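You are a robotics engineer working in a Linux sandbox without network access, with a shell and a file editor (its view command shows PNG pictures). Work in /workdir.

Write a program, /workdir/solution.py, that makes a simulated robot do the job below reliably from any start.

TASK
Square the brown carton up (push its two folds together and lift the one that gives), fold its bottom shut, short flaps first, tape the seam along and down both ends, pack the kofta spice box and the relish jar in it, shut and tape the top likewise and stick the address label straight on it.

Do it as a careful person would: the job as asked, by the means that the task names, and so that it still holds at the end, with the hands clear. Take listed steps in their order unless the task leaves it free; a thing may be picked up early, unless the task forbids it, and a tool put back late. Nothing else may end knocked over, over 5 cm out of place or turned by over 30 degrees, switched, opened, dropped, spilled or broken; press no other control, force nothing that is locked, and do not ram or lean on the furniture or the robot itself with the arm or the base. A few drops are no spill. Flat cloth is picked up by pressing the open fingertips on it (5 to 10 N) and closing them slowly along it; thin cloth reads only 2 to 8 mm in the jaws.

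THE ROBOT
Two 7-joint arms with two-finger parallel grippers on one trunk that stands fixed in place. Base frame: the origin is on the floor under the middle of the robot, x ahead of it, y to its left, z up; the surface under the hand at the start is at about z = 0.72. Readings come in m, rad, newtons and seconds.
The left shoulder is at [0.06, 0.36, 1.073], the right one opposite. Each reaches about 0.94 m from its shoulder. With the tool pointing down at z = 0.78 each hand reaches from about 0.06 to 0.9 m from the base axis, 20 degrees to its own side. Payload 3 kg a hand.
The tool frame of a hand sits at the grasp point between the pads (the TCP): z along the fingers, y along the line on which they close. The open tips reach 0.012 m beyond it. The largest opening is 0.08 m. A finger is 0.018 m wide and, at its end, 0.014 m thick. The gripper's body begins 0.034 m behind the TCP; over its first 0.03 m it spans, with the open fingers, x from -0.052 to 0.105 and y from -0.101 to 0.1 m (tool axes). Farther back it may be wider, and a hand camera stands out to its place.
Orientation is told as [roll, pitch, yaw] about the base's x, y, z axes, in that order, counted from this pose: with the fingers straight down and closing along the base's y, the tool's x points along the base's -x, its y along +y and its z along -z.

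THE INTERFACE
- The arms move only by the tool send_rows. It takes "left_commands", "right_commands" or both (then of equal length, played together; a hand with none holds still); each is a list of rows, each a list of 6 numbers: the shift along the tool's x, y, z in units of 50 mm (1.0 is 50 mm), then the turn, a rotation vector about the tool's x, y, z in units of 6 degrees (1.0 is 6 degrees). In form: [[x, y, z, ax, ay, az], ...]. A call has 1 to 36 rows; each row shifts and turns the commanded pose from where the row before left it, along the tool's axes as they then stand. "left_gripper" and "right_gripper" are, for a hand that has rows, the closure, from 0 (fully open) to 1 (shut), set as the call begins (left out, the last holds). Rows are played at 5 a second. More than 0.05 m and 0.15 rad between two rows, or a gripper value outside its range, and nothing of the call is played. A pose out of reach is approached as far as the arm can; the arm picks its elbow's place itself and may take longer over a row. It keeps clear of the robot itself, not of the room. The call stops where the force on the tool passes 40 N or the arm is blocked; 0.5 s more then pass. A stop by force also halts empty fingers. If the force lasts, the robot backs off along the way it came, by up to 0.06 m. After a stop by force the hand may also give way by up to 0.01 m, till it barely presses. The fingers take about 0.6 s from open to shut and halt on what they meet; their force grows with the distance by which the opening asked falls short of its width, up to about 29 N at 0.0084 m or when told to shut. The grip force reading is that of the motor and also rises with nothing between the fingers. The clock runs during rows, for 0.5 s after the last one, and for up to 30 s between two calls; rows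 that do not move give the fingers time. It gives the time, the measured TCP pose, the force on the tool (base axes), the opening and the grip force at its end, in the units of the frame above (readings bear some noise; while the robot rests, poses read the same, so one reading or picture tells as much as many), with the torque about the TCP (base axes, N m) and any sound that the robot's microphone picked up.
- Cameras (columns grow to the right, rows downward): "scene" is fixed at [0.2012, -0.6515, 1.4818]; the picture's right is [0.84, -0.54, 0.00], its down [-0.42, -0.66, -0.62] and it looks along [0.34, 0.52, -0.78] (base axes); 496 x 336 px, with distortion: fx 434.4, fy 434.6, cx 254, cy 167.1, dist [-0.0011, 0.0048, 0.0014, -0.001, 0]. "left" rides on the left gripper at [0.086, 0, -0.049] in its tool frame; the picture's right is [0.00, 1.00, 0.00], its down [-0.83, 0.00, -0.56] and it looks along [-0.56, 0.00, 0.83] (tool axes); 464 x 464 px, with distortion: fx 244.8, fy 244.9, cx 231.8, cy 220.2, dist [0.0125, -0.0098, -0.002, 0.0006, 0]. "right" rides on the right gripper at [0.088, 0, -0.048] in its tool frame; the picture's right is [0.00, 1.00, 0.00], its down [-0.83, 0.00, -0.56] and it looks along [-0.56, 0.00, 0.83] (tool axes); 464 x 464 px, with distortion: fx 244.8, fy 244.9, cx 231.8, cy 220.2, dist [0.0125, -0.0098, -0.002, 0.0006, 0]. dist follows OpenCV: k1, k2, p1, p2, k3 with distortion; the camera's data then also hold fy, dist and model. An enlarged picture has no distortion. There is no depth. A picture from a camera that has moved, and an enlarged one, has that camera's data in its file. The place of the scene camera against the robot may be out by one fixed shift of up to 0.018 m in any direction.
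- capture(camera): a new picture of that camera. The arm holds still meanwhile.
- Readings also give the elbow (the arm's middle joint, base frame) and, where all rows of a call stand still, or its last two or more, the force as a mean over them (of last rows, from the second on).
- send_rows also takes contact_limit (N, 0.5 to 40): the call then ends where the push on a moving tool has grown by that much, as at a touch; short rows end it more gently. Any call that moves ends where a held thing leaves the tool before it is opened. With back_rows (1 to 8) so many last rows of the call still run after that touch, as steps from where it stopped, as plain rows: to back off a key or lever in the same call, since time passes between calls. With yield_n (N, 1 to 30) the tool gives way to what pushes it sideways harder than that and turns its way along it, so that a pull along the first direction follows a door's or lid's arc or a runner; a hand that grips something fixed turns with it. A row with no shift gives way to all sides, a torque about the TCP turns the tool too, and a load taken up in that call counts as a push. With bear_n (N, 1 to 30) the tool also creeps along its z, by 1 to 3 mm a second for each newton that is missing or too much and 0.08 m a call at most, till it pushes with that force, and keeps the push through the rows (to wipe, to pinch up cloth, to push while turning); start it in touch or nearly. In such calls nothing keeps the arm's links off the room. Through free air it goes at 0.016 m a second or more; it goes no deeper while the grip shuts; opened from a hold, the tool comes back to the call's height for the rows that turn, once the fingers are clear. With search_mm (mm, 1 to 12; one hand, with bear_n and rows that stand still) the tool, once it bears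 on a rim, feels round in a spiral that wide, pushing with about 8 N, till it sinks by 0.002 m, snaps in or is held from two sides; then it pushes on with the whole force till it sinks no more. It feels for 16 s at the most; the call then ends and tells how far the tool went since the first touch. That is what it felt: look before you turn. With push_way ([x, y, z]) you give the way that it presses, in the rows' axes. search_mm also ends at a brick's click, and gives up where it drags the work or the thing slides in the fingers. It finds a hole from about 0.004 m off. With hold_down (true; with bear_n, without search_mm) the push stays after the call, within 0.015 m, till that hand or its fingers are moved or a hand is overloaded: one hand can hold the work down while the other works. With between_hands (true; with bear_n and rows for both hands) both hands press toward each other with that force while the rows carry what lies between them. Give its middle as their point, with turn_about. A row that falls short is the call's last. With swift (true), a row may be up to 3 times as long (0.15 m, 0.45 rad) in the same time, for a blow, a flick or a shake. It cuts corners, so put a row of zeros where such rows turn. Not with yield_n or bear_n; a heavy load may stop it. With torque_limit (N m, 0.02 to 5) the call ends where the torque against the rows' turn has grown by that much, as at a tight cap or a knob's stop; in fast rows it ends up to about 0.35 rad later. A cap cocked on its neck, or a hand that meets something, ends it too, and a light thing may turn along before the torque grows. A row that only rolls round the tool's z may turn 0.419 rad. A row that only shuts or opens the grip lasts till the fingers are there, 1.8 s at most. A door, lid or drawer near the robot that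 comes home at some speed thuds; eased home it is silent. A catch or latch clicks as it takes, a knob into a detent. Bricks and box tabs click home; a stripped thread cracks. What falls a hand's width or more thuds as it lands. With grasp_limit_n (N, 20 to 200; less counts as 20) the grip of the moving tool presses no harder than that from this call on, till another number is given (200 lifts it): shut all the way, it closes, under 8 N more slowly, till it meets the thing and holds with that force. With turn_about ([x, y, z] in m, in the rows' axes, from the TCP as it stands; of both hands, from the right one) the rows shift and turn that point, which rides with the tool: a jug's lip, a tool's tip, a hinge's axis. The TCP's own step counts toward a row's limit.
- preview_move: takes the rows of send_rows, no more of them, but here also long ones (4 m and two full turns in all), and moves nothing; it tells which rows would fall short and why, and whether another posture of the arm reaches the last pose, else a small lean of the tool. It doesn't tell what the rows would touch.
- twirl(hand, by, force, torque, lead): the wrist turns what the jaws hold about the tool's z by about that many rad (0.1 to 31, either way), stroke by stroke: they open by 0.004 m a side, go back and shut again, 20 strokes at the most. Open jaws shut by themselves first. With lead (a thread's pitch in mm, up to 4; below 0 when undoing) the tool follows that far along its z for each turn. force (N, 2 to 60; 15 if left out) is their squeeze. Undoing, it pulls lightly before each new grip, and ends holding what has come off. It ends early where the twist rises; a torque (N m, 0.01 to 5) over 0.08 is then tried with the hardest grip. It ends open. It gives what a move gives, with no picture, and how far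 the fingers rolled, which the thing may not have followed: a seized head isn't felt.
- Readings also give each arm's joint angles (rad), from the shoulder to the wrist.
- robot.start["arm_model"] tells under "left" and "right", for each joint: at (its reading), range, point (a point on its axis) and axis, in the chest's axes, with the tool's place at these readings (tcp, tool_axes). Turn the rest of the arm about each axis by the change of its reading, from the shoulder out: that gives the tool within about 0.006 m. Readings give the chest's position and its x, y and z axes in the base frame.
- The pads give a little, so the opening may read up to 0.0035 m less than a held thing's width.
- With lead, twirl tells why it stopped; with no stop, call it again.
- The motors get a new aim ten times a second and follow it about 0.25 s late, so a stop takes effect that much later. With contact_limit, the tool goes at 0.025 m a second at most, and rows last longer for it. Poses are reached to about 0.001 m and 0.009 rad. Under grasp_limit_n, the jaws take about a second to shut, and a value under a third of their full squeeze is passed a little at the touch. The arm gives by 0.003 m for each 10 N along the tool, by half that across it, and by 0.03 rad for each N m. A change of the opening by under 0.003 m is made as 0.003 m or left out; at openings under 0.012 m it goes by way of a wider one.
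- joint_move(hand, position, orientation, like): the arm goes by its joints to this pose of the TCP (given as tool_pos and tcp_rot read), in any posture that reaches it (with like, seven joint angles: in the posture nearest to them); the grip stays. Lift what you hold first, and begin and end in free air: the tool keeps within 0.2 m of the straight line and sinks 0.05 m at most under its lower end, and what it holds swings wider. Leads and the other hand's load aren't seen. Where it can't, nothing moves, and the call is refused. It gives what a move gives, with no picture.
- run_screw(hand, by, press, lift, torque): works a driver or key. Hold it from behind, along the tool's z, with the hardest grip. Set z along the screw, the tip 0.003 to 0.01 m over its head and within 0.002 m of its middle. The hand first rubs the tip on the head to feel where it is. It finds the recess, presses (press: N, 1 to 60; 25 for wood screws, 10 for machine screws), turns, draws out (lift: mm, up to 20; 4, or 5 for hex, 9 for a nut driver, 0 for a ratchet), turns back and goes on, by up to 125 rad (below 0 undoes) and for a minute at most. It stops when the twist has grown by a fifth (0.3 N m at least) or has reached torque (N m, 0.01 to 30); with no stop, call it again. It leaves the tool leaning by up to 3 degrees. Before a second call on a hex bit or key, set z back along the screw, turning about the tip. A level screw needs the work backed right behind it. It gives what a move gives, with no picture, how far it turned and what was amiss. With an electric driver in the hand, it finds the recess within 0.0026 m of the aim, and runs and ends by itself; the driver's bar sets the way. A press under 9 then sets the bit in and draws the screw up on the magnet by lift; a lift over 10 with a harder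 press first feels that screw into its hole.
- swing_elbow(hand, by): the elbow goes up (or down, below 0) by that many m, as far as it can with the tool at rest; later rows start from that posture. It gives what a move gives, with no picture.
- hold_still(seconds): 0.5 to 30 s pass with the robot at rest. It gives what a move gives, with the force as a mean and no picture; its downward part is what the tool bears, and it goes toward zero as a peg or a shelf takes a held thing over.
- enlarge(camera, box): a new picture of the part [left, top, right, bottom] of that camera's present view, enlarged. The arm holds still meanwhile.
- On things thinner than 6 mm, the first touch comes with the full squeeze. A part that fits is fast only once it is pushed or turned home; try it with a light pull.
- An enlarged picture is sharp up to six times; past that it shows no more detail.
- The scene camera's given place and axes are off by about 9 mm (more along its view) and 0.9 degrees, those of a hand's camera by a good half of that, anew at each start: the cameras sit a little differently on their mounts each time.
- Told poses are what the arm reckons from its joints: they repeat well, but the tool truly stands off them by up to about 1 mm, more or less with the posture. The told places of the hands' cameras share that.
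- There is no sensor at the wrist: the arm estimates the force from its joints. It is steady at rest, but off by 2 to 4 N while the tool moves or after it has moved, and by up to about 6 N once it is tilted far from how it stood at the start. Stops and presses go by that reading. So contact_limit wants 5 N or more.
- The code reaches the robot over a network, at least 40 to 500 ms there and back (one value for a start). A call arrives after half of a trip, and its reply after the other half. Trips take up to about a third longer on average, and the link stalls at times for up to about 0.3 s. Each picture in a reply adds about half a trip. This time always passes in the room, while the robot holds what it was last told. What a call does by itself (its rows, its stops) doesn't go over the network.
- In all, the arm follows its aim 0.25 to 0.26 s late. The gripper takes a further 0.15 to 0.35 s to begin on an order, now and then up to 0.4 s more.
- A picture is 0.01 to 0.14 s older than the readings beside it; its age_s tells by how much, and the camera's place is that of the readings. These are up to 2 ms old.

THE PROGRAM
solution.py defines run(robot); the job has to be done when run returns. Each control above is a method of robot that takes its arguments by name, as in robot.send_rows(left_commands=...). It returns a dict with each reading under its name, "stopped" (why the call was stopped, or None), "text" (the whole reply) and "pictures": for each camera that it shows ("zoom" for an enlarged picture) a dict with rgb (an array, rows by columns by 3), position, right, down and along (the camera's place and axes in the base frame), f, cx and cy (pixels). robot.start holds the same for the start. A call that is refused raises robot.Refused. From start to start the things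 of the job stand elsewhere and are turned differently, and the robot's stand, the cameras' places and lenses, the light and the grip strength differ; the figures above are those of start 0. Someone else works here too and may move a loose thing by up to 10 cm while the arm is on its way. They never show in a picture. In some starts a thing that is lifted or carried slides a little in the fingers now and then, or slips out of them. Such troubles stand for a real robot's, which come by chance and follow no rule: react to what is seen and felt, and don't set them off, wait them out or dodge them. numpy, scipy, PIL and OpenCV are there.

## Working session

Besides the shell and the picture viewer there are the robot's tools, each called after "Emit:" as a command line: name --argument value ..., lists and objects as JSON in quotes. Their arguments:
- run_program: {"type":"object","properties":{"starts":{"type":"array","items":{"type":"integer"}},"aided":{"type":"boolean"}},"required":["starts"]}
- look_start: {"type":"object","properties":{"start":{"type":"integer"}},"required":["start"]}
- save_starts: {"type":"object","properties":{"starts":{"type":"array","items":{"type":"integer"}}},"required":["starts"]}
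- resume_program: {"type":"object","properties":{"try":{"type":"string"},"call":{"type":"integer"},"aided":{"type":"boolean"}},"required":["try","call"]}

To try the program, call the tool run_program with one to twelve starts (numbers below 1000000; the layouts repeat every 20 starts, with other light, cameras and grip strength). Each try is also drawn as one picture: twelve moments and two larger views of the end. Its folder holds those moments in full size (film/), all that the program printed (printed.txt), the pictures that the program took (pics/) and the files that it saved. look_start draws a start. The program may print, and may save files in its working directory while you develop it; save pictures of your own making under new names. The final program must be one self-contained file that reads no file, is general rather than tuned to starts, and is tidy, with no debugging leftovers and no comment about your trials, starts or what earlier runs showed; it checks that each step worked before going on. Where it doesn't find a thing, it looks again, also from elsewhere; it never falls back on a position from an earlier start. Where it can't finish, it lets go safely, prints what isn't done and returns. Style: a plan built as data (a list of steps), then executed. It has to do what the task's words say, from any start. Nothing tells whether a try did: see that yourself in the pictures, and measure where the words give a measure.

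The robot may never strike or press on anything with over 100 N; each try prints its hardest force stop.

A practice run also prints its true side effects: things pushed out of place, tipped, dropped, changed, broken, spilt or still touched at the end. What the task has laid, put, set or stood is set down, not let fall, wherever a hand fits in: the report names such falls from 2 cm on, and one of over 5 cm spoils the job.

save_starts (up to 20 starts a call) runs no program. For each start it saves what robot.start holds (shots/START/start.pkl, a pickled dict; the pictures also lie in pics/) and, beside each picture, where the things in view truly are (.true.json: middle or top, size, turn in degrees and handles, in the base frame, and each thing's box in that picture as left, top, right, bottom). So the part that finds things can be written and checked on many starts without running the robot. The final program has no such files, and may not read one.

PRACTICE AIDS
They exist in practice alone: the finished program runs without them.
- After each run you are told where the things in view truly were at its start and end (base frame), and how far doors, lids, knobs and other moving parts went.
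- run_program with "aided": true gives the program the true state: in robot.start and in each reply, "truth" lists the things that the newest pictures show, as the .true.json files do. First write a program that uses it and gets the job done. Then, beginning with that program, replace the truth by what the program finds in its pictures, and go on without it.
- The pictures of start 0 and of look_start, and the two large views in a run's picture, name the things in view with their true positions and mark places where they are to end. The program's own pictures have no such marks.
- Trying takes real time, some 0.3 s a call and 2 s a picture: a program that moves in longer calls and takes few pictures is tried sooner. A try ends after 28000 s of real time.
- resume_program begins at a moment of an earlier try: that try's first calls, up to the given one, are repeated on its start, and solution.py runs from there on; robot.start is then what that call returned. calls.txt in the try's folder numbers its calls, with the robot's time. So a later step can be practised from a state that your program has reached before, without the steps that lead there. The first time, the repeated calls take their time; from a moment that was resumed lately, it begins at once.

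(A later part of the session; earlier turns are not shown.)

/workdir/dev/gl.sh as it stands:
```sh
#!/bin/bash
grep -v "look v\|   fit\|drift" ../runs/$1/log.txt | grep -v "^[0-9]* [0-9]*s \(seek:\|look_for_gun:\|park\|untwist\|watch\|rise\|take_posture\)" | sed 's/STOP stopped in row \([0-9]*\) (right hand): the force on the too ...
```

Emit:
run_program --starts '[346,348,355,356,359,352,354,347,351,342]' --aided true

```text
start 346: the program ran to its end; ended at 1129 s after 483 calls; force stops 0; side effects: none; picture: runs/144_start346/film.png
truly, at the start (base frame, m): brown carton middle [0.6, -0.125, 0.722], turned -90.0 degrees; kofta spice box middle [0.475, 0.192, 0.74], turned 3.0 degrees; brown carton inside top [0.555, -0.125, 0.798], turned -90.0 degrees; relish jar middle [0.496, 0.027, 0.752], turned 95.0 degrees; address label middle [0.695, 0.13, 0.795], turned -90.0 degrees; brown carton back bottom flap middle [0.511, -0.275, 0.731], turned to 0.0 degrees (shut 90.0, open 0.0); label feeder middle [0.721, 0.13, 0.757], turned -90.0 degrees; brown carton back wall middle [0.6, -0.275, 0.731], turned to 178.0 degrees (shut 90.0, open 0.0); brown carton back top flap middle [0.689, -0.275, 0.731], turned to 0.0 degrees (shut 90.0, open 0.0); brown carton front bottom flap middle [0.511, -0.125, 0.722], turned to 0.0 degrees (shut 90.0, open 0.0); brown carton left bottom flap middle [0.515, -0.09, 0.728], turned to 0.0 degrees (shut 90.0, open 0.0); brown carton left wall middle [0.6, -0.09, 0.728], turned to 2.0 degrees (shut 90.0, open 0.0); red tape gun middle [0.564, -0.556, 0.749], turned 10.0 degrees; brown carton front top flap middle [0.689, -0.125, 0.722], turned to 0.0 degrees (shut 90.0, open 0.0); brown carton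 left top flap middle [0.685, -0.09, 0.728], turned to 0.0 degrees (shut 90.0, open 0.0)
truly, at the end (base frame, m): brown carton middle [0.533, -0.09, 0.773], turned 18.0 degrees; address label middle [0.532, -0.133, 0.825], turned -72.0 degrees; brown carton front top flap middle [0.545, -0.126, 0.823], turned to 90.2 degrees (shut 90.0, open 0.0); brown carton back top flap middle [0.571, -0.199, 0.823], turned to 90.0 degrees (shut 90.0, open 0.0); brown carton left top flap middle [0.488, -0.185, 0.819], turned to 89.8 degrees (shut 90.0, open 0.0); brown carton back wall middle [0.583, -0.235, 0.772], turned to 90.9 degrees (shut 90.0, open 0.0); brown carton left wall middle [0.452, -0.198, 0.772], turned to 89.1 degrees (shut 90.0, open 0.0); brown carton right top flap middle [0.628, -0.14, 0.819], turned to 89.9 degrees (shut 90.0, open 0.0); brown carton right wall middle [0.664, -0.127, 0.772], turned to 89.1 degrees (shut 90.0, open 0.0); red tape gun middle [0.562, -0.554, 0.749], turned 12.0 degrees; label feeder middle [0.721, 0.13, 0.757], turned -90.0 degrees
truly, parts that move: brown carton back bottom flap turns from 90 (shut) to 0 (open) degrees: 0 at the start, -17.3 to 90.5 on the way, 90 at the end; brown carton back wall turns from 90 (shut) to 0 (open) degrees: 178 at the start, 45 to 178 on the way, 90.9 at the end; brown carton back top flap turns from 90 (shut) to 0 (open) degrees: 0 at the start, -99.2 to 90.6 on the way, 90 at the end; brown carton front bottom flap turns from 90 (shut) to 0 (open) degrees: 0 at the start, -2.4 to 90.3 on the way, 89.9 at the end; brown carton left bottom flap turns from 90 (shut) to 0 (open) degrees: 0 at the start, 0 to 112.8 on the way, 89.7 at the end; brown carton left wall turns from 90 (shut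) to 0 (open) degrees: 2 at the start, 2 to 135 on the way, 89.1 at the end; brown carton front top flap turns from 90 (shut) to 0 (open) degrees: 0 at the start, -97.8 to 90.3 on the way, 90.2 at the end; brown carton left top flap turns from 90 (shut) to 0 (open) degrees: 0 at the start, 0 to 120.6 on the way, 89.8 at the end
Trouble on trying to tape the bottom: dropped
The carton is packed, taped and labelled.

start 348: the program ran to its end; ended at 1122 s after 519 calls; force stops 0; side effects: none; picture: runs/144_start348/film.png
truly, at the start (base frame, m): brown carton middle [0.51, -0.131, 0.722], turned -108.0 degrees; kofta spice box middle [0.389, 0.166, 0.74], turned -67.0 degrees; brown carton inside top [0.468, -0.117, 0.798], turned -108.0 degrees; relish jar middle [0.53, 0.296, 0.752], turned -72.0 degrees; address label middle [0.543, 0.103, 0.795], turned -83.0 degrees; leaflet middle [0.821, -0.133, 0.853], turned -88.0 degrees; brown carton left top flap middle [0.602, -0.124, 0.728], turned to 0.0 degrees (shut 90.0, open 0.0); brown carton front top flap middle [0.594, -0.159, 0.722], turned to 0.0 degrees (shut 90.0, open 0.0); brown carton back top flap middle [0.548, -0.301, 0.731], turned to 0.0 degrees (shut 90.0, open 0.0); brown carton left wall middle [0.521, -0.098, 0.728], turned to 2.0 degrees (shut 90.0, open 0.0); label feeder middle [0.569, 0.106, 0.757], turned -83.0 degrees; brown carton right top flap middle [0.533, -0.333, 0.724], turned to -0.0 degrees (shut 90.0, open 0.0); brown carton back wall middle [0.463, -0.274, 0.731], turned to 178.0 degrees (shut 90.0, open 0.0); brown carton right wall middle [0.452, -0.307, 0.724], turned to 2.0 degrees (shut 90.0, open 0.0); brown carton left bottom flap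 middle [0.44, -0.071, 0.728], turned to 0.0 degrees (shut 90.0, open 0.0); brown carton front bottom flap middle [0.426, -0.103, 0.722], turned to 0.0 degrees (shut 90.0, open 0.0)
truly, at the end (base frame, m): brown carton middle [0.487, -0.131, 0.773], turned 29.0 degrees; address label middle [0.495, -0.173, 0.825], turned -61.0 degrees; brown carton front top flap middle [0.505, -0.165, 0.823], turned to 90.2 degrees (shut 90.0, open 0.0); brown carton left top flap middle [0.46, -0.233, 0.819], turned to 89.9 degrees (shut 90.0, open 0.0); brown carton back top flap middle [0.545, -0.231, 0.823], turned to 90.0 degrees (shut 90.0, open 0.0); brown carton left wall middle [0.427, -0.252, 0.772], turned to 88.9 degrees (shut 90.0, open 0.0); brown carton back wall middle [0.563, -0.264, 0.772], turned to 91.1 degrees (shut 90.0, open 0.0); brown carton right top flap middle [0.59, -0.163, 0.819], turned to 89.9 degrees (shut 90.0, open 0.0); red tape gun middle [0.492, -0.5, 0.749], turned 9.0 degrees; brown carton right wall middle [0.623, -0.144, 0.772], turned to 88.9 degrees (shut 90.0, open 0.0); label feeder middle [0.569, 0.106, 0.757], turned -83.0 degrees
truly, parts that move: brown carton left top flap turns from 90 (shut) to 0 (open) degrees: 0 at the start, 0 to 118.6 on the way, 89.9 at the end; brown carton front top flap turns from 90 (shut) to 0 (open) degrees: 0 at the start, -99.4 to 90.3 on the way, 90.2 at the end; brown carton back top flap turns from 90 (shut) to 0 (open) degrees: 0 at the start, -100.9 to 90.3 on the way, 90 at the end; brown carton left wall turns from 90 (shut) to 0 (open) degrees: 2 at the start, 2 to 135 on the way, 88.9 at the end; brown carton right top flap turns from 90 (shut) to 0 (open) degrees: -0 at the start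, -0 to 119.3 on the way, 89.9 at the end; brown carton back wall turns from 90 (shut) to 0 (open) degrees: 178 at the start, 45 to 178 on the way, 91.1 at the end; brown carton right wall turns from 90 (shut) to 0 (open) degrees: 2 at the start, 2 to 135 on the way, 88.9 at the end; brown carton left bottom flap turns from 90 (shut) to 0 (open) degrees: 0 at the start, 0 to 117.7 on the way, 89.7 at the end
Trouble on trying to tape the top: dropped
Trouble on trying to tape the top: right hand out of reach, approached as far as the arm can: row 2 (row 2: jo
The carton is packed, taped and labelled.

start 355: the program ran to its end; ended at 1345 s after 538 calls; force stops 1, the hardest at 40 N; side effects: none; picture: runs/144_start355/film.png
truly, at the start (base frame, m): brown carton middle [0.576, -0.168, 0.722], turned -93.0 degrees; kofta spice box middle [0.606, 0.058, 0.74], turned -25.0 degrees; brown carton inside top [0.531, -0.166, 0.798], turned -93.0 degrees; relish jar middle [0.47, -0.024, 0.752], turned -12.0 degrees; address label middle [0.758, 0.026, 0.795], turned -94.0 degrees; brown carton back wall middle [0.568, -0.318, 0.731], turned to 178.0 degrees (shut 90.0, open 0.0); brown carton back bottom flap middle [0.479, -0.313, 0.731], turned to 0.0 degrees (shut 90.0, open 0.0); brown carton right wall middle [0.566, -0.353, 0.724], turned to 2.0 degrees (shut 90.0, open 0.0); brown carton back top flap middle [0.656, -0.323, 0.731], turned to 0.0 degrees (shut 90.0, open 0.0); brown carton front bottom flap middle [0.487, -0.163, 0.722], turned to 0.0 degrees (shut 90.0, open 0.0); brown carton left bottom flap middle [0.493, -0.129, 0.728], turned to 0.0 degrees (shut 90.0, open 0.0); brown carton left wall middle [0.578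, -0.133, 0.728], turned to 2.0 degrees (shut 90.0, open 0.0); brown carton front top flap middle [0.664, -0.173, 0.722], turned to 0.0 degrees (shut 90.0, open 0.0); brown carton left top flap middle [0.662, -0.138, 0.728], turned to 0.0 degrees (shut 90.0, open 0.0); label feeder middle [0.784, 0.024, 0.757], turned -94.0 degrees
truly, at the end (base frame, m): brown carton middle [0.535, -0.073, 0.773], turned 15.0 degrees; address label middle [0.535, -0.114, 0.825], turned -75.0 degrees; brown carton back top flap middle [0.567, -0.184, 0.823], turned to 90.0 degrees (shut 90.0, open 0.0); brown carton front top flap middle [0.544, -0.11, 0.823], turned to 90.2 degrees (shut 90.0, open 0.0); brown carton left top flap middle [0.484, -0.165, 0.819], turned to 89.9 degrees (shut 90.0, open 0.0); brown carton back wall middle [0.577, -0.221, 0.772], turned to 91.2 degrees (shut 90.0, open 0.0); brown carton right top flap middle [0.627, -0.129, 0.819], turned to 89.9 degrees (shut 90.0, open 0.0); brown carton left wall middle [0.448, -0.175, 0.772], turned to 88.8 degrees (shut 90.0, open 0.0); brown carton right wall middle [0.664, -0.118, 0.772], turned to 88.8 degrees (shut 90.0, open 0.0)
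truly, parts that move: brown carton back wall turns from 90 (shut) to 0 (open) degrees: 178 at the start, 45 to 178 on the way, 91.2 at the end; brown carton back bottom flap turns from 90 (shut) to 0 (open) degrees: 0 at the start, -17 to 90.5 on the way, 89.9 at the end; brown carton right wall turns from 90 (shut) to 0 (open) degrees: 2 at the start, 2 to 135 on the way, 88.8 at the end; brown carton back top flap turns from 90 (shut) to 0 (open) degrees: 0 at the start, -99.3 to 90.6 on the way, 90 at the end; brown carton front bottom flap turns from 90 (shut) to 0 (open) degrees: 0 at the start, -2.3 to 90.1 on the way, 89.9 at the end; brown carton left bottom flap turns from 90 (shut) to 0 (open) degrees: 0 at the start, 0 to 112.9 on the way, 89.7 at the end; brown carton left wall turns from 90 (shut) to 0 (open) degrees: 2 at the start, 2 to 135 on the way, 88.8 at the end; brown carton front top flap turns from 90 (shut) to 0 (open) degrees: 0 at the start, -99 to 90.3 on the way, 90.2 at the end
Trouble on trying to tape the bottom: dropped
Trouble on trying to tape the bottom: stopped in row 8 (right hand): the force on the tool passed its limit at
Trouble on trying to tape the bottom: the gun is not where it was
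The carton is packed, taped and labelled.

start 356: the program ran to its end; ended at 1326 s after 548 calls; force stops 0; side effects: none; picture: runs/144_start356/film.png
truly, at the start (base frame, m): brown carton middle [0.588, -0.107, 0.722], turned -78.0 degrees; kofta spice box middle [0.59, 0.289, 0.74], turned -69.0 degrees; brown carton inside top [0.544, -0.116, 0.798], turned -78.0 degrees; relish jar middle [0.594, 0.116, 0.752], turned -63.0 degrees; address label middle [0.805, 0.134, 0.795], turned -84.0 degrees; brown carton back wall middle [0.618, -0.254, 0.731], turned to 178.0 degrees (shut 90.0, open 0.0); brown carton back bottom flap middle [0.531, -0.272, 0.731], turned to 0.0 degrees (shut 90.0, open 0.0); brown carton back top flap middle [0.705, -0.236, 0.731], turned to 0.0 degrees (shut 90.0, open 0.0); brown carton left wall middle [0.581, -0.073, 0.728], turned to 2.0 degrees (shut 90.0, open 0.0); brown carton front bottom flap middle [0.501, -0.125, 0.722], turned to 0.0 degrees (shut 90.0, open 0.0); brown carton right bottom flap middle [0.542, -0.306, 0.724], turned to -0.0 degrees (shut 90.0, open 0.0); brown carton front top flap middle [0.675, -0.09, 0.722], turned to 0.0 degrees (shut 90.0, open 0.0); brown carton left bottom flap middle [0.497, -0.09, 0.728], turned to 0.0 degrees (shut 90.0, open 0.0); brown carton left top flap middle [0.664, -0.056, 0.728], turned to 0.0 degrees (shut 90.0, open 0.0); label feeder middle [0.831, 0.137, 0.757], turned -84.0 degrees; red tape gun middle [0.703, -0.489, 0.749], turned 34.0 degrees
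truly, at the end (base frame, m): brown carton middle [0.563, -0.072, 0.773], turned 19.0 degrees; address label middle [0.565, -0.114, 0.825], turned -70.0 degrees; brown carton front top flap middle [0.575, -0.109, 0.823], turned to 90.2 degrees (shut 90.0, open 0.0); brown carton back top flap middle [0.604, -0.181, 0.823], turned to 90.0 degrees (shut 90.0, open 0.0); brown carton left top flap middle [0.519, -0.168, 0.819], turned to 89.9 degrees (shut 90.0, open 0.0); brown carton back wall middle [0.616, -0.217, 0.772], turned to 91.4 degrees (shut 90.0, open 0.0); brown carton left wall middle [0.484, -0.181, 0.772], turned to 88.6 degrees (shut 90.0, open 0.0); brown carton right top flap middle [0.659, -0.121, 0.819], turned to 89.9 degrees (shut 90.0, open 0.0); brown carton right wall middle [0.695, -0.108, 0.772], turned to 88.6 degrees (shut 90.0, open 0.0); red tape gun middle [0.7, -0.486, 0.749], turned 36.0 degrees
truly, parts that move: brown carton back wall turns from 90 (shut) to 0 (open) degrees: 178 at the start, 45 to 178 on the way, 91.4 at the end; brown carton back bottom flap turns from 90 (shut) to 0 (open) degrees: 0 at the start, -38.7 to 90.3 on the way, 90 at the end; brown carton back top flap turns from 90 (shut) to 0 (open) degrees: 0 at the start, -99.6 to 90.5 on the way, 90 at the end; brown carton left wall turns from 90 (shut) to 0 (open) degrees: 2 at the start, 2 to 135 on the way, 88.6 at the end; brown carton front bottom flap turns from 90 (shut) to 0 (open) degrees: 0 at the start, -2.3 to 90.3 on the way, 90 at the end; brown carton right bottom flap turns from 90 (shut) to 0 (open) degrees: -0 at the start, -0 to 115.7 on the way, 89.7 at the end; brown carton front top flap turns from 90 (shut) to 0 (open) degrees: 0 at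 the start, -98.3 to 90.3 on the way, 90.2 at the end; brown carton left bottom flap turns from 90 (shut) to 0 (open) degrees: 0 at the start, 0 to 110.2 on the way, 89.7 at the end
Trouble on trying to make room: the jar is not where it was
Trouble on trying to tape the bottom: dropped
Trouble on trying to pack the spice box: stopped in row 5 (right hand): the held thing left the tool; the comm
Trouble on trying to pack the spice box: stopped in row 8 (right hand): the held thing left the tool; the comm
The carton is packed, taped and labelled.

start 359: the program ran to its end; ended at 1161 s after 471 calls; force stops 0; side effects: none; picture: runs/144_start359/film.png
truly, at the start (base frame, m): brown carton middle [0.569, -0.231, 0.722], turned -103.0 degrees; kofta spice box middle [0.466, 0.147, 0.74], turned -28.0 degrees; brown carton inside top [0.526, -0.22, 0.798], turned -103.0 degrees; relish jar middle [0.437, -0.008, 0.752], turned -149.0 degrees; address label middle [0.642, 0.092, 0.795], turned -83.0 degrees; brown carton back wall middle [0.535, -0.377, 0.731], turned to 178.0 degrees (shut 90.0, open 0.0); label feeder middle [0.668, 0.095, 0.757], turned -83.0 degrees; brown carton right wall middle [0.527, -0.411, 0.724], turned to 2.0 degrees (shut 90.0, open 0.0); brown carton back bottom flap middle [0.449, -0.356, 0.731], turned to 0.0 degrees (shut 90.0, open 0.0); brown carton back top flap middle [0.622, -0.397, 0.731], turned to 0.0 degrees (shut 90.0, open 0.0); brown carton right bottom flap middle [0.444, -0.391, 0.724], turned to -0.0 degrees (shut 90.0, open 0.0); brown carton front bottom flap middle [0.483, -0.21, 0.722], turned to 0.0 degrees (shut 90.0, open 0.0); brown carton left wall middle [0.577, -0.196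, 0.728], turned to 2.0 degrees (shut 90.0, open 0.0); brown carton front top flap middle [0.656, -0.251, 0.722], turned to 0.0 degrees (shut 90.0, open 0.0); brown carton left bottom flap middle [0.494, -0.177, 0.728], turned to 0.0 degrees (shut 90.0, open 0.0); brown carton left top flap middle [0.66, -0.216, 0.728], turned to 0.0 degrees (shut 90.0, open 0.0)
truly, at the end (base frame, m): brown carton middle [0.502, -0.117, 0.773], turned 18.0 degrees; address label middle [0.504, -0.16, 0.825], turned -71.0 degrees; brown carton front top flap middle [0.514, -0.153, 0.823], turned to 90.2 degrees (shut 90.0, open 0.0); brown carton back top flap middle [0.542, -0.226, 0.823], turned to 90.0 degrees (shut 90.0, open 0.0); brown carton left top flap middle [0.457, -0.212, 0.819], turned to 89.9 degrees (shut 90.0, open 0.0); brown carton back wall middle [0.554, -0.262, 0.772], turned to 91.5 degrees (shut 90.0, open 0.0); brown carton left wall middle [0.421, -0.225, 0.772], turned to 88.5 degrees (shut 90.0, open 0.0); brown carton right top flap middle [0.598, -0.167, 0.819], turned to 89.9 degrees (shut 90.0, open 0.0); brown carton right wall middle [0.634, -0.154, 0.772], turned to 88.5 degrees (shut 90.0, open 0.0); label feeder middle [0.668, 0.095, 0.757], turned -83.0 degrees; red tape gun middle [0.576, -0.633, 0.749], turned -7.0 degrees
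truly, parts that move: brown carton back wall turns from 90 (shut) to 0 (open) degrees: 178 at the start, 45 to 178 on the way, 91.5 at the end; brown carton right wall turns from 90 (shut) to 0 (open) degrees: 2 at the start, 2 to 135 on the way, 88.5 at the end; brown carton back bottom flap turns from 90 (shut) to 0 (open) degrees: 0 at the start, -19.2 to 90.4 on the way, 90 at the end; brown carton back top flap turns from 90 (shut) to 0 (open) degrees: 0 at the start, -99.4 to 90.3 on the way, 90 at the end; brown carton right bottom flap turns from 90 (shut) to 0 (open) degrees: -0 at the start, -0 to 115.2 on the way, 89.7 at the end; brown carton front bottom flap turns from 90 (shut) to 0 (open) degrees: 0 at the start, -2.3 to 90.3 on the way, 89.9 at the end; brown carton left wall turns from 90 (shut) to 0 (open) degrees: 2 at the start, 2 to 135 on the way, 88.5 at the end; brown carton front top flap turns from 90 (shut) to 0 (open) degrees: 0 at the start, -97.6 to 90.3 on the way, 90.2 at the end
Trouble on trying to tape the bottom: dropped
The carton is packed, taped and labelled.

start 352: the program ran to its end; ended at 549 s after 243 calls; force stops 0; side effects: none; picture: runs/144_start352/film.png
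truly, at the start (base frame, m): brown carton middle [0.551, -0.242, 0.722], turned -95.0 degrees; kofta spice box middle [0.523, 0.051, 0.74], turned -19.0 degrees; brown carton inside top [0.506, -0.238, 0.798], turned -95.0 degrees; relish jar middle [0.74, -0.098, 0.752], turned -22.0 degrees; address label middle [0.738, 0.025, 0.795], turned -68.0 degrees; brown carton back bottom flap middle [0.45, -0.384, 0.731], turned to 0.0 degrees (shut 90.0, open 0.0); brown carton back wall middle [0.538, -0.391, 0.731], turned to 178.0 degrees (shut 90.0, open 0.0); brown carton right bottom flap middle [0.451, -0.419, 0.724], turned to -0.0 degrees (shut 90.0, open 0.0); brown carton right wall middle [0.535, -0.426, 0.724], turned to 2.0 degrees (shut 90.0, open 0.0); brown carton back top flap middle [0.627, -0.398, 0.731], turned to 0.0 degrees (shut 90.0, open 0.0); brown carton right top flap middle [0.62, -0.433, 0.724], turned to -0.0 degrees (shut 90.0, open 0.0); brown carton front bottom flap middle [0.462, -0.234, 0.722], turned to 0.0 degrees (shut 90.0, open 0.0); brown carton left bottom flap middle [0.469, -0.199, 0.728], turned to 0.0 degrees (shut 90.0, open 0.0); brown carton left wall middle [0.553, -0.207, 0.728], turned to 2.0 degrees (shut 90.0, open 0.0); brown carton front top flap middle [0.639, -0.249, 0.722], turned to 0.0 degrees (shut 90.0, open 0.0); brown carton left top flap middle [0.638, -0.214, 0.728], turned to 0.0 degrees (shut 90.0, open 0.0)
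truly, at the end (base frame, m): brown carton middle [0.572, -0.139, 0.846], turned 158.0 degrees; kofta spice box middle [0.639, 0.15, 0.74], turned 0.0 degrees; relish jar middle [0.46, 0.272, 0.752], turned -22.0 degrees; address label middle [0.738, 0.025, 0.795], turned -68.0 degrees; brown carton back bottom flap middle [0.52, -0.251, 0.92], turned to 52.3 degrees (shut 90.0, open 0.0); brown carton front bottom flap middle [0.561, -0.167, 0.921], turned to 51.8 degrees (shut 90.0, open 0.0); brown carton left bottom flap middle [0.609, -0.235, 0.894], turned to 88.7 degrees (shut 90.0, open 0.0); brown carton right bottom flap middle [0.472, -0.183, 0.894], turned to 88.7 degrees (shut 90.0, open 0.0); brown carton back wall middle [0.509, -0.279, 0.846], turned to 92.5 degrees (shut 90.0, open 0.0); brown carton left wall middle [0.644, -0.251, 0.846], turned to 87.5 degrees (shut 90.0, open 0.0); brown carton right wall middle [0.437, -0.167, 0.846], turned to 87.5 degrees (shut 90.0, open 0.0); brown carton back top flap middle [0.508, -0.28, 0.758], turned to -1.1 degrees (shut 90.0, open 0.0); brown carton left top flap middle [0.644, -0.251, 0.762], turned to 0.0 degrees (shut 90.0, open 0.0); brown carton right top flap middle [0.437, -0.167, 0.762], turned to -0.0 degrees (shut 90.0, open 0.0); brown carton front top flap middle [0.572, -0.14, 0.758], turned to 1.5 degrees (shut 90.0, open 0.0)
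truly, parts that move: brown carton back bottom flap turns from 90 (shut) to 0 (open) degrees: 0 at the start, -20.2 to 90 on the way, 52.3 at the end; brown carton back wall turns from 90 (shut) to 0 (open) degrees: 178 at the start, 45 to 178 on the way, 92.5 at the end; brown carton right bottom flap turns from 90 (shut) to 0 (open) degrees: -0 at the start, -0 to 112.3 on the way, 88.7 at the end; brown carton right wall turns from 90 (shut) to 0 (open) degrees: 2 at the start, 2 to 135 on the way, 87.5 at the end; brown carton back top flap turns from 90 (shut) to 0 (open) degrees: 0 at the start, -1.1 to 3.8 on the way, -1.1 at the end; brown carton right top flap turns from 90 (shut) to 0 (open) degrees: -0 at the start, -0 to -0 on the way, -0 at the end; brown carton front bottom flap turns from 90 (shut) to 0 (open) degrees: 0 at the start, -2.4 to 90 on the way, 51.8 at the end; brown carton left bottom flap turns from 90 (shut) to 0 (open) degrees: 0 at the start, 0 to 112.9 on the way, 88.7 at the end
Trouble on trying to tape the bottom: dropped
Trouble on trying to tape the bottom: the carton doesn't stand as expected
Stopped, as the carton doesn't stand as expected. Not done: tape the bottom; turn it upright; spread the top o

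start 354: the program ran to its end; ended at 1015 s after 463 calls; force stops 1, the hardest at 40 N; side effects: none; picture: runs/144_start354/film.png
truly, at the start (base frame, m): brown carton middle [0.612, -0.225, 0.722], turned -87.0 degrees; kofta spice box middle [0.494, 0.128, 0.74], turned -80.0 degrees; brown carton inside top [0.568, -0.227, 0.798], turned -87.0 degrees; relish jar middle [0.45, -0.075, 0.752], turned 142.0 degrees; address label middle [0.708, 0.02, 0.795], turned -109.0 degrees; brown carton back bottom flap middle [0.531, -0.379, 0.731], turned to 0.0 degrees (shut 90.0, open 0.0); brown carton back wall middle [0.62, -0.374, 0.731], turned to 178.0 degrees (shut 90.0, open 0.0); brown carton right bottom flap middle [0.537, -0.414, 0.724], turned to -0.0 degrees (shut 90.0, open 0.0); brown carton front bottom flap middle [0.524, -0.229, 0.722], turned to 0.0 degrees (shut 90.0, open 0.0); brown carton right wall middle [0.622, -0.41, 0.724], turned to 2.0 degrees (shut 90.0, open 0.0); brown carton left bottom flap middle [0.526, -0.194, 0.728], turned to 0.0 degrees (shut 90.0, open 0.0); brown carton left wall middle [0.61, -0.19, 0.728], turned to 2.0 degrees (shut 90.0, open 0.0); brown carton back top flap middle [0.709, -0.37, 0.731], turned to 0.0 degrees (shut 90.0, open 0.0); brown carton front top flap middle [0.701, -0.22, 0.722], turned to 0.0 degrees (shut 90.0, open 0.0); brown carton left top flap middle [0.695, -0.185, 0.728], turned to 0.0 degrees (shut 90.0, open 0.0); label feeder middle [0.732, 0.012, 0.757], turned -109.0 degrees
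truly, at the end (base frame, m): brown carton middle [0.511, -0.084, 0.772], turned 19.0 degrees; relish jar middle [0.548, -0.201, 0.755], turned 110.0 degrees; address label middle [0.708, 0.02, 0.795], turned -109.0 degrees; brown carton front top flap middle [0.52, -0.11, 0.849], turned to 47.9 degrees (shut 90.0, open 0.0); brown carton back top flap middle [0.554, -0.201, 0.848], turned to 48.8 degrees (shut 90.0, open 0.0); brown carton left top flap middle [0.467, -0.179, 0.821], turned to 87.7 degrees (shut 90.0, open 0.0); brown carton back wall middle [0.563, -0.228, 0.772], turned to 91.2 degrees (shut 90.0, open 0.0); brown carton left wall middle [0.431, -0.192, 0.772], turned to 88.8 degrees (shut 90.0, open 0.0); brown carton right top flap middle [0.607, -0.133, 0.821], turned to 87.8 degrees (shut 90.0, open 0.0); red tape gun middle [0.746, -0.263, 0.769], turned -162.0 degrees; label feeder middle [0.732, 0.012, 0.757], turned -109.0 degrees
truly, parts that move: brown carton back bottom flap turns from 90 (shut) to 0 (open) degrees: 0 at the start, -14.6 to 90.3 on the way, 90 at the end; brown carton back wall turns from 90 (shut) to 0 (open) degrees: 178 at the start, 45 to 178 on the way, 91.2 at the end; brown carton right bottom flap turns from 90 (shut) to 0 (open) degrees: -0 at the start, -0 to 115 on the way, 89.7 at the end; brown carton front bottom flap turns from 90 (shut) to 0 (open) degrees: 0 at the start, -2.3 to 90.3 on the way, 90 at the end; brown carton right wall turns from 90 (shut) to 0 (open) degrees: 2 at the start, 2 to 135 on the way, 88.8 at the end; brown carton left bottom flap turns from 90 (shut) to 0 (open) degrees: 0 at the start, 0 to 112.1 on the way, 89.7 at the end; brown carton left wall turns from 90 (shut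) to 0 (open) degrees: 2 at the start, 2 to 135 on the way, 88.8 at the end; brown carton back top flap turns from 90 (shut) to 0 (open) degrees: 0 at the start, -99.4 to 90.5 on the way, 48.8 at the end
Trouble on trying to tape the top: dropped
Trouble on trying to tape the top: stopped in row 9 (right hand): the force on the tool passed its limit at 40
Trouble on trying to tape the top: the right hand can't get at the gun
Trouble on trying to tape the top: the right hand can't get at the gun
Trouble on trying to tape the top: the right hand can't get at the gun
Trouble on trying to tape the top: the right hand can't get at the gun
Trouble on trying to tape the top: the right hand can't get at the gun
Stopped, as it doesn't work. Not done: tape the top; make room for labelling; peel the label off; lay the labe

start 347: the program ran to its end; ended at 737 s after 313 calls; force stops 0; side effects: none; picture: runs/144_start347/film.png
truly, at the start (base frame, m): brown carton middle [0.489, -0.215, 0.722], turned -86.0 degrees; kofta spice box middle [0.405, 0.08, 0.74], turned 60.0 degrees; brown carton inside top [0.444, -0.219, 0.798], turned -86.0 degrees; relish jar middle [0.4, -0.021, 0.752], turned 126.0 degrees; address label middle [0.587, -0.024, 0.795], turned -91.0 degrees; brown carton back bottom flap middle [0.411, -0.371, 0.731], turned to 0.0 degrees (shut 90.0, open 0.0); brown carton back wall middle [0.5, -0.365, 0.731], turned to 178.0 degrees (shut 90.0, open 0.0); red tape gun middle [0.477, -0.559, 0.749], turned 11.0 degrees; brown carton back top flap middle [0.588, -0.358, 0.731], turned to 0.0 degrees (shut 90.0, open 0.0); label feeder middle [0.613, -0.025, 0.757], turned -91.0 degrees; brown carton front bottom flap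 middle [0.4, -0.222, 0.722], turned to 0.0 degrees (shut 90.0, open 0.0); brown carton left bottom flap middle [0.402, -0.186, 0.728], turned to 0.0 degrees (shut 90.0, open 0.0); brown carton left wall middle [0.486, -0.18, 0.728], turned to 2.0 degrees (shut 90.0, open 0.0); brown carton front top flap middle [0.577, -0.209, 0.722], turned to 0.0 degrees (shut 90.0, open 0.0); brown carton left top flap middle [0.571, -0.174, 0.728], turned to 0.0 degrees (shut 90.0, open 0.0); leaflet middle [0.831, -0.281, 0.853], turned -77.0 degrees
truly, at the end (base frame, m): brown carton middle [0.436, -0.17, 0.846], turned -149.0 degrees; kofta spice box middle [0.371, 0.179, 0.74], turned 180.0 degrees; relish jar middle [0.55, 0.149, 0.752], turned 126.0 degrees; address label middle [0.587, -0.024, 0.795], turned -91.0 degrees; brown carton front bottom flap middle [0.451, -0.196, 0.92], turned to 52.5 degrees (shut 90.0, open 0.0); brown carton back bottom flap middle [0.493, -0.279, 0.92], turned to 52.8 degrees (shut 90.0, open 0.0); brown carton right bottom flap middle [0.41, -0.276, 0.894], turned to 88.7 degrees (shut 90.0, open 0.0); brown carton right wall middle [0.376, -0.295, 0.846], turned to 87.6 degrees (shut 90.0, open 0.0); brown carton back wall middle [0.509, -0.305, 0.846], turned to 92.4 degrees (shut 90.0, open 0.0); brown carton left bottom flap middle [0.535, -0.199, 0.894], turned to 88.7 degrees (shut 90.0, open 0.0); brown carton front top flap middle [0.436, -0.171, 0.758], turned to 1.4 degrees (shut 90.0, open 0.0); brown carton right top flap middle [0.376, -0.295, 0.762], turned to -0.0 degrees (shut 90.0, open 0.0); brown carton back top flap middle [0.508, -0.305, 0.758], turned to 0.8 degrees (shut 90.0, open 0.0); red tape gun middle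 [0.658, -0.312, 0.79], turned -145.0 degrees; brown carton left top flap middle [0.568, -0.181, 0.762], turned to 0.0 degrees (shut 90.0, open 0.0)
truly, parts that move: brown carton back bottom flap turns from 90 (shut) to 0 (open) degrees: 0 at the start, -14.9 to 90.5 on the way, 52.8 at the end; brown carton back wall turns from 90 (shut) to 0 (open) degrees: 178 at the start, 45 to 178 on the way, 92.4 at the end; brown carton back top flap turns from 90 (shut) to 0 (open) degrees: 0 at the start, 0 to 4.3 on the way, 0.8 at the end; brown carton front bottom flap turns from 90 (shut) to 0 (open) degrees: 0 at the start, -2.3 to 90 on the way, 52.5 at the end; brown carton left bottom flap turns from 90 (shut) to 0 (open) degrees: 0 at the start, 0 to 113.8 on the way, 88.7 at the end; brown carton left wall turns from 90 (shut) to 0 (open) degrees: 2 at the start, 2 to 135.1 on the way, 87.6 at the end; brown carton front top flap turns from 90 (shut) to 0 (open) degrees: 0 at the start, -1.6 to 1.8 on the way, 1.4 at the end; brown carton left top flap turns from 90 (shut) to 0 (open) degrees: 0 at the start, 0 to 0 on the way, 0 at the end
Trouble on trying to tape the bottom: dropped
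Trouble on trying to tape the bottom: the gun is nowhere to be seen
Trouble on trying to tape the bottom: the gun is nowhere to be seen
Trouble on trying to tape the bottom: the gun is nowhere to be seen
Trouble on trying to tape the bottom: the gun is nowhere to be seen
Trouble on trying to tape the bottom: the gun is nowhere to be seen
Trouble on trying to tape the bottom: the gun is nowhere to be seen
Stopped, as it doesn't work. Not done: tape the bottom; turn it upright; spread the top open; pack the spice b

start 351: the program ran to its end; ended at 1202 s after 522 calls; force stops 0; side effects: none; picture: runs/144_start351/film.png
truly, at the start (base frame, m): brown carton middle [0.405, -0.066, 0.722], turned -103.0 degrees; kofta spice box middle [0.323, 0.306, 0.74], turned 113.0 degrees; brown carton inside top [0.361, -0.056, 0.798], turned -103.0 degrees; relish jar middle [0.445, 0.141, 0.752], turned 89.0 degrees; address label middle [0.568, 0.108, 0.795], turned -96.0 degrees; brown carton front top flap middle [0.491, -0.087, 0.722], turned to 0.0 degrees (shut 90.0, open 0.0); brown carton left top flap middle [0.495, -0.052, 0.728], turned to 0.0 degrees (shut 90.0, open 0.0); brown carton back top flap middle [0.456, -0.233, 0.731], turned to 0.0 degrees (shut 90.0, open 0.0); brown carton left wall middle [0.413, -0.032, 0.728], turned to 2.0 degrees (shut 90.0, open 0.0); brown carton back wall middle [0.37, -0.212, 0.731], turned to 178.0 degrees (shut 90.0, open 0.0); brown carton right top flap middle [0.444, -0.266, 0.724], turned to -0.0 degrees (shut 90.0, open 0.0); leaflet middle [0.761, -0.238, 0.853], turned -94.0 degrees; brown carton right wall middle [0.362, -0.246, 0.724], turned to 2.0 degrees (shut 90.0, open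 0.0); label feeder middle [0.594, 0.106, 0.757], turned -96.0 degrees; brown carton left bottom flap middle [0.33, -0.012, 0.728], turned to 0.0 degrees (shut 90.0, open 0.0); brown carton front bottom flap middle [0.318, -0.046, 0.722], turned to 0.0 degrees (shut 90.0, open 0.0)
truly, at the end (base frame, m): brown carton middle [0.477, -0.093, 0.773], turned 24.0 degrees; address label middle [0.482, -0.138, 0.825], turned -66.0 degrees; brown carton front top flap middle [0.493, -0.128, 0.823], turned to 90.1 degrees (shut 90.0, open 0.0); brown carton back top flap middle [0.527, -0.197, 0.823], turned to 90.0 degrees (shut 90.0, open 0.0); brown carton left top flap middle [0.442, -0.191, 0.819], turned to 89.8 degrees (shut 90.0, open 0.0); brown carton back wall middle [0.542, -0.232, 0.772], turned to 91.4 degrees (shut 90.0, open 0.0); brown carton left wall middle [0.407, -0.208, 0.772], turned to 88.6 degrees (shut 90.0, open 0.0); brown carton right top flap middle [0.578, -0.134, 0.819], turned to 89.8 degrees (shut 90.0, open 0.0); red tape gun middle [0.452, -0.474, 0.749], turned 32.0 degrees; brown carton right wall middle [0.612, -0.117, 0.772], turned to 88.6 degrees (shut 90.0, open 0.0); label feeder middle [0.594, 0.106, 0.757], turned -96.0 degrees; leaflet middle [0.815, -0.237, 0.853], turned -90.0 degrees
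truly, parts that move: brown carton front top flap turns from 90 (shut) to 0 (open) degrees: 0 at the start, -98.4 to 90.3 on the way, 90.1 at the end; brown carton left top flap turns from 90 (shut) to 0 (open) degrees: 0 at the start, 0 to 119.6 on the way, 89.8 at the end; brown carton back top flap turns from 90 (shut) to 0 (open) degrees: 0 at the start, -98.4 to 90.6 on the way, 90 at the end; brown carton left wall turns from 90 (shut) to 0 (open) degrees: 2 at the start, 2 to 135 on the way, 88.6 at the end; brown carton back wall turns from 90 (shut) to 0 (open) degrees: 178 at the start, 45 to 178 on the way, 91.4 at the end; brown carton right top flap turns from 90 (shut) to 0 (open) degrees: -0 at the start, -0 to 120.3 on the way, 89.8 at the end; brown carton right wall turns from 90 (shut) to 0 (open) degrees: 2 at the start, 2 to 135 on the way, 88.6 at the end; brown carton left bottom flap turns from 90 (shut) to 0 (open) degrees: 0 at the start, 0 to 113.4 on the way, 89.7 at the end
Trouble on trying to tape the bottom: dropped
Trouble on trying to tape the bottom: left hand out of reach, approached as far as the arm can: row 2 (row 2: 
The carton is packed, taped and labelled.

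start 342: the program ran to its end; ended at 1210 s after 528 calls; force stops 0; side effects: none; picture: runs/144_start342/film.png
truly, at the start (base frame, m): brown carton middle [0.513, -0.157, 0.722], turned -107.0 degrees; kofta spice box middle [0.416, 0.185, 0.74], turned -137.0 degrees; brown carton inside top [0.47, -0.145, 0.798], turned -107.0 degrees; relish jar middle [0.461, 0.05, 0.752], turned -33.0 degrees; address label middle [0.609, 0.102, 0.795], turned -112.0 degrees; brown carton back wall middle [0.47, -0.301, 0.731], turned to 178.0 degrees (shut 90.0, open 0.0); brown carton back bottom flap middle [0.385, -0.276, 0.731], turned to 0.0 degrees (shut 90.0, open 0.0); brown carton right wall middle [0.46, -0.335, 0.724], turned to 2.0 degrees (shut 90.0, open 0.0); brown carton back top flap middle [0.555, -0.326, 0.731], turned to 0.0 degrees (shut 90.0, open 0.0); brown carton right bottom flap middle [0.379, -0.311, 0.724], turned to -0.0 degrees (shut 90.0, open 0.0); brown carton right top flap middle [0.542, -0.359, 0.724], turned to -0.0 degrees (shut 90.0, open 0.0); brown carton left wall middle [0.523, -0.124, 0.728], turned to 2.0 degrees (shut 90.0, open 0.0); brown carton front bottom flap middle [0.428, -0.132, 0.722], turned to 0.0 degrees (shut 90.0, open 0.0); brown carton front top flap middle [0.598, -0.183, 0.722], turned to 0.0 degrees (shut 90.0, open 0.0); brown carton left bottom flap middle [0.442, -0.1, 0.728], turned to 0.0 degrees (shut 90.0, open 0.0); brown carton left top flap middle [0.604, -0.148, 0.728], turned to 0.0 degrees (shut 90.0, open 0.0)
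truly, at the end (base frame, m): brown carton middle [0.465, -0.095, 0.773], turned 24.0 degrees; address label middle [0.47, -0.141, 0.825], turned -65.0 degrees; brown carton front top flap middle [0.481, -0.13, 0.823], turned to 90.2 degrees (shut 90.0, open 0.0); brown carton left top flap middle [0.431, -0.195, 0.819], turned to 89.9 degrees (shut 90.0, open 0.0); brown carton back top flap middle [0.515, -0.2, 0.823], turned to 90.0 degrees (shut 90.0, open 0.0); brown carton back wall middle [0.53, -0.234, 0.772], turned to 90.8 degrees (shut 90.0, open 0.0); brown carton left wall middle [0.396, -0.211, 0.772], turned to 89.2 degrees (shut 90.0, open 0.0); brown carton right top flap middle [0.565, -0.135, 0.819], turned to 89.9 degrees (shut 90.0, open 0.0); red tape gun middle [0.527, -0.511, 0.749], turned 14.0 degrees; brown carton right wall middle [0.6, -0.119, 0.772], turned to 89.2 degrees (shut 90.0, open 0.0); label feeder middle [0.634, 0.092, 0.757], turned -112.0 degrees
truly, parts that move: brown carton back wall turns from 90 (shut) to 0 (open) degrees: 178 at the start, 45 to 178 on the way, 90.8 at the end; brown carton back bottom flap turns from 90 (shut) to 0 (open) degrees: 0 at the start, -19 to 90.5 on the way, 90 at the end; brown carton right wall turns from 90 (shut) to 0 (open) degrees: 2 at the start, 2 to 135 on the way, 89.2 at the end; brown carton back top flap turns from 90 (shut) to 0 (open) degrees: 0 at the start, -99.6 to 90.6 on the way, 90 at the end; brown carton right bottom flap turns from 90 (shut) to 0 (open) degrees: -0 at the start, -0 to 114.2 on the way, 89.7 at the end; brown carton right top flap turns from 90 (shut) to 0 (open) degrees: -0 at the start, -0 to 121 on the way, 89.9 at the end; brown carton left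 wall turns from 90 (shut) to 0 (open) degrees: 2 at the start, 2 to 135 on the way, 89.2 at the end; brown carton front bottom flap turns from 90 (shut) to 0 (open) degrees: 0 at the start, -2.4 to 90.3 on the way, 90 at the end
Trouble on trying to tape the bottom: dropped
Trouble on trying to tape the bottom: right hand out of reach, approached as far as the arm can: row 4 (row 4:
The carton is packed, taped and labelled.
```

```bash
cd /workdir/dev; for s in 352 354 347; do echo == $s; W=210 ./gl.sh 144_start$s 900 | grep -A16 "^DROPPED" | grep -v "^   cpu"; done
```

```text
== 352
DROPPED False 0.94 0.04 737 -209 769 -139.0 90
!! TROUBLE Trouble('dropped') 2343
== 9 tape the bottom (call 172)
LIE gun on edge 729 -218 -138 true 737 -209 769 -139.0 90
188 417s drag_gun:1868 |R 796 -157 881 F -2 0 1 w0.0 e24 | = 
189 422s drag_gun:1869 |R 796 -157 785 F -2 -0 1 w0.0 e27 | =  STOP r22 changed
190 430s drag_gun:1870 |R 716 -529 785 F 4 -0 12 w0.0 e19 | c 593 -173 846 y158 t90 w88 b 89 89 52 53 t 0 0 1 1  *gun 651 -576 769 y-145 t90 *leaflet 950 -311 853 y-98 t0
191 431s drag_gun:1870 |R 674 -524 785 F 4 1 11 w0.0 e17 | =  *gun 610 -572 769 y-144 t90
LIE gun on edge 613 -571 -142 true 609 -572 769 -143.0 90
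200 446s handle_pinched:1880<__enter__:141 |R 668 -527 838 F -3 -1 1 w64.4 e17 | = 
201 450s handle_pinched:1881<__enter__:141 |R 668 -527 767 F -2 -1 3 w64.4 e18 | = 
202 452s handle_pinched:1883<__enter__:141 |R 668 -527 766 F -2 -1 3 w34.1 e18 | = 
203 455s tip_gun_over:1897 |R 647 -499 775 F -5 1 -4 w33.9 e9 | c 574 -143 846 y158 t90 w88 b 89 89 52 52 t 0 0 1 -0  *gun 586 -544 776 y-156 t50
204 457s handle_pinched:1887<__exit__:148 |R 647 -499 775 F -4 0 0 w64.0 e9 | c 574 -141 846 y158 t90 w88 b 89 89 52 52 t 0 0 2 -1  *gun 573 -515 749 y169 t0
205 459s handle_pinched:1888<__exit__:148 |R 642 -457 817 F -3 0 -1 w64.0 e9 | c 572 -139 846 y158 t90 w88 b 89 89 52 52 t 0 0 2 -1 
LIE gun 572 -517 170 true 573 -515 749 169.0 0
== 354
DROPPED True 0.29 0.08 747 -198 769 -152.0 90
!! TROUBLE Trouble('dropped') 2343
== 18 tape the top (call 327)
LIE gun on edge 738 -203 -151 true 747 -198 769 -152.0 90
343 781s drag_gun:1868 |R 799 -169 887 F 1 -0 1 w0.0 e21 | = 
344 786s drag_gun:1869 |R 799 -169 796 F 0 0 1 w0.0 e23 | =  STOP r20 changed
345 788s drag_gun:1870 |R 800 -246 794 F 0 -1 2 w0.0 e21 | =  STOP r9 passed its limit at 40 N (the reading *gun 746 -263 769 y-162 t90 *leaflet 879 -471 853 y-86 t0
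!! TROUBLE Trouble('stopped in row 9 (right hand): the force on the tool passed its limit at 40 N (the readings are from after the stop); the commanded pose is now the measured one') 840
== 18 tape the top (call 353)
LIE gun on edge 749 -259 -162 true 746 -263 769 -162.0 90
!! TROUBLE Trouble("the right hand can't get at the gun") 50
== 18 tape the top (call 375)
LIE gun on edge 750 -261 -162 true 746 -263 769 -162.0 90
!! TROUBLE Trouble("the right hand can't get at the gun") 50
== 347
DROPPED False 0.03 0.07 569 -367 1010 30.0 90
!! TROUBLE Trouble('dropped') 2343
== 9 tape the bottom (call 169)
!! TROUBLE Trouble('the gun is nowhere to be seen') 50
== 9 tape the bottom (call 193)
!! TROUBLE Trouble('the gun is nowhere to be seen') 50
== 9 tape the bottom (call 217)
!! TROUBLE Trouble('the gun is nowhere to be seen') 50
== 9 tape the bottom (call 241)
!! TROUBLE Trouble('the gun is nowhere to be seen') 50
== 9 tape the bottom (call 265)
!! TROUBLE Trouble('the gun is nowhere to be seen') 50
```

```bash
cd /workdir/dev; for s in 346 348 355 356 359 351 342; do echo == $s; grep "^DROPPED\|^LIE\|^!! \|STOP.*limit\|out of reach" ../runs/144_start$s/log.txt | grep -v "^!! TROUBLE Trouble('\(right\|left\) hand out\|dropped" | cut -c1-250; done
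```

```text
== 346
DROPPED False 0.48 0.01 749 -313 747 -124.0 176
LIE overturned gun 751 -313 -123 true 749 -313 747 -124.0 176
LIE overturned gun 613 -517 -123 true 611 -516 747 -124.0 176
LIE gun 574 -554 11 true 573 -554 749 11.0 0
== 348
DROPPED True 0.18 0.04 703 -250 769 -92.0 90
LIE gun on edge 702 -244 -92 true 703 -250 769 -92.0 90
LIE gun on edge 614 -511 -56 true 609 -506 769 -56.0 90
340 783s look_for_gun:1835<look_for_gun:2348 |R 506 -500 1035 F 2 -2 1 w63.9 e8 j1:-0.01 tw2.5 | = right hand out of reach, approached as far as the arm can: row 2 (row 2: joint 1, 5 at its end (1 is at the shoulder); short by 0.011 m and 0.105 rad)
341 784s park:1224<take_stock:2150 |L 399 251 1080 F -0 -0 -0 w80.0 e-1 |R 507 -500 1035 F 0 1 -0 w63.9 e7 j1:-0.01 tw2.5 | = right hand out of reach, approached as far as the arm can: row 1 (row 1: joint 1, 5 at its end (1 is at the shoulder); short
LIE gun 560 -543 -100 true 558 -544 749 -100.0 0
LIE gun 572 -514 -100 true 571 -514 749 -100.0 0
LIE gun 596 -481 -30 true 595 -481 749 -30.0 0
== 355
DROPPED False 0.99 0.04 674 -187 1040 -167.0 90
LIE overturned gun 741 -293 -121 true 737 -294 747 -122.0 176
LIE overturned gun 604 -571 -121 true 600 -572 747 -121.0 176
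LIE gun 668 -675 30 true 667 -676 749 29.0 0
236 598s roll:1732<tape_seam:1761 |R 335 -200 1010 F -2 3 -4 w22.0 e1 j4:0.27 | c 558 -68 846 y-163 t90 w87 t 0 0 0 2 heard: rip STOP stopped in row 8 (right hand): the force on the tool passed its limit at 40 N (the reading inhand -29 17 -3 t90
!! TROUBLE Trouble('stopped in row 8 (right hand): the force on the tool passed its limit at 40 N (the readings are from after the stop); the commanded pose is now the measured one') 840
!! TROUBLE Trouble('the gun is not where it was') 1274
== 356
!! TROUBLE Trouble('the jar is not where it was') 1274
DROPPED False 0.92 0.05 692 -186 1041 -166.0 91
LIE overturned gun 843 -277 -84 true 843 -278 747 -86.0 176
LIE overturned gun 622 -423 -86 true 623 -423 747 -87.0 176
LIE gun 703 -482 35 true 706 -483 749 35.0 0
!! TROUBLE Trouble('stopped in row 5 (right hand): the held thing left the tool; the commanded pose is now the measured one') 840
!! TROUBLE Trouble('stopped in row 8 (right hand): the held thing left the tool; the commanded pose is now the measured one') 840
== 359
DROPPED False 0.62 0.04 731 -391 747 -104.0 176
LIE overturned gun 732 -390 -103 true 731 -391 747 -104.0 176
LIE overturned gun 563 -582 -107 true 563 -583 747 -108.0 176
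LIE gun 582 -635 -8 true 582 -637 749 -8.0 0
== 351
DROPPED False 0.26 0.08 651 -236 747 -103.0 176
LIE overturned gun 653 -236 -102 true 651 -236 747 -103.0 176
LIE overturned gun 461 -481 -103 true 459 -481 747 -104.0 176
LIE gun 458 -472 32 true 458 -472 749 31.0 0
229 539s hold_seam:1702<tape_seam:1744 |L 383 -165 1065 F 0 2 1 w79.7 e7 | = left hand out of reach, approached as far as the arm can: row 2 (row 2: the arm would meet the other arm; short by 0.007 m and 0.0 rad)
== 342
DROPPED False 0.51 0.06 669 -234 769 -117.0 90
LIE gun on edge 670 -230 -118 true 669 -234 769 -117.0 90
LIE gun on edge 570 -490 -88 true 572 -494 769 -89.0 90
201 469s look_for_gun:1835<look_for_gun:2348 |R 495 -470 1043 F -1 1 0 w64.1 e-36 j6:0.00 tw1.4 | = right hand out of reach, approached as far as the arm can: row 4 (row 4: joint 5, 6 at its end (1 is at the shoulder); short by 0.01 m and 0.07 rad)
202 470s park:1224<take_stock:2150 |L 399 250 1081 F -1 -0 -1 w79.6 e-0 |R 493 -470 1042 F -0 0 1 w64.1 e-36 j6:0.01 tw1.4 | = right hand out of reach, approached as far as the arm can: row 1 (row 1: joint 5, 6 at its end (1 is at the shoulder); shor
LIE gun 508 -496 -123 true 507 -495 749 -124.0 0
LIE gun 546 -487 -124 true 546 -484 749 -124.0 0
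LIE gun 585 -451 -29 true 585 -450 749 -30.0 0
```

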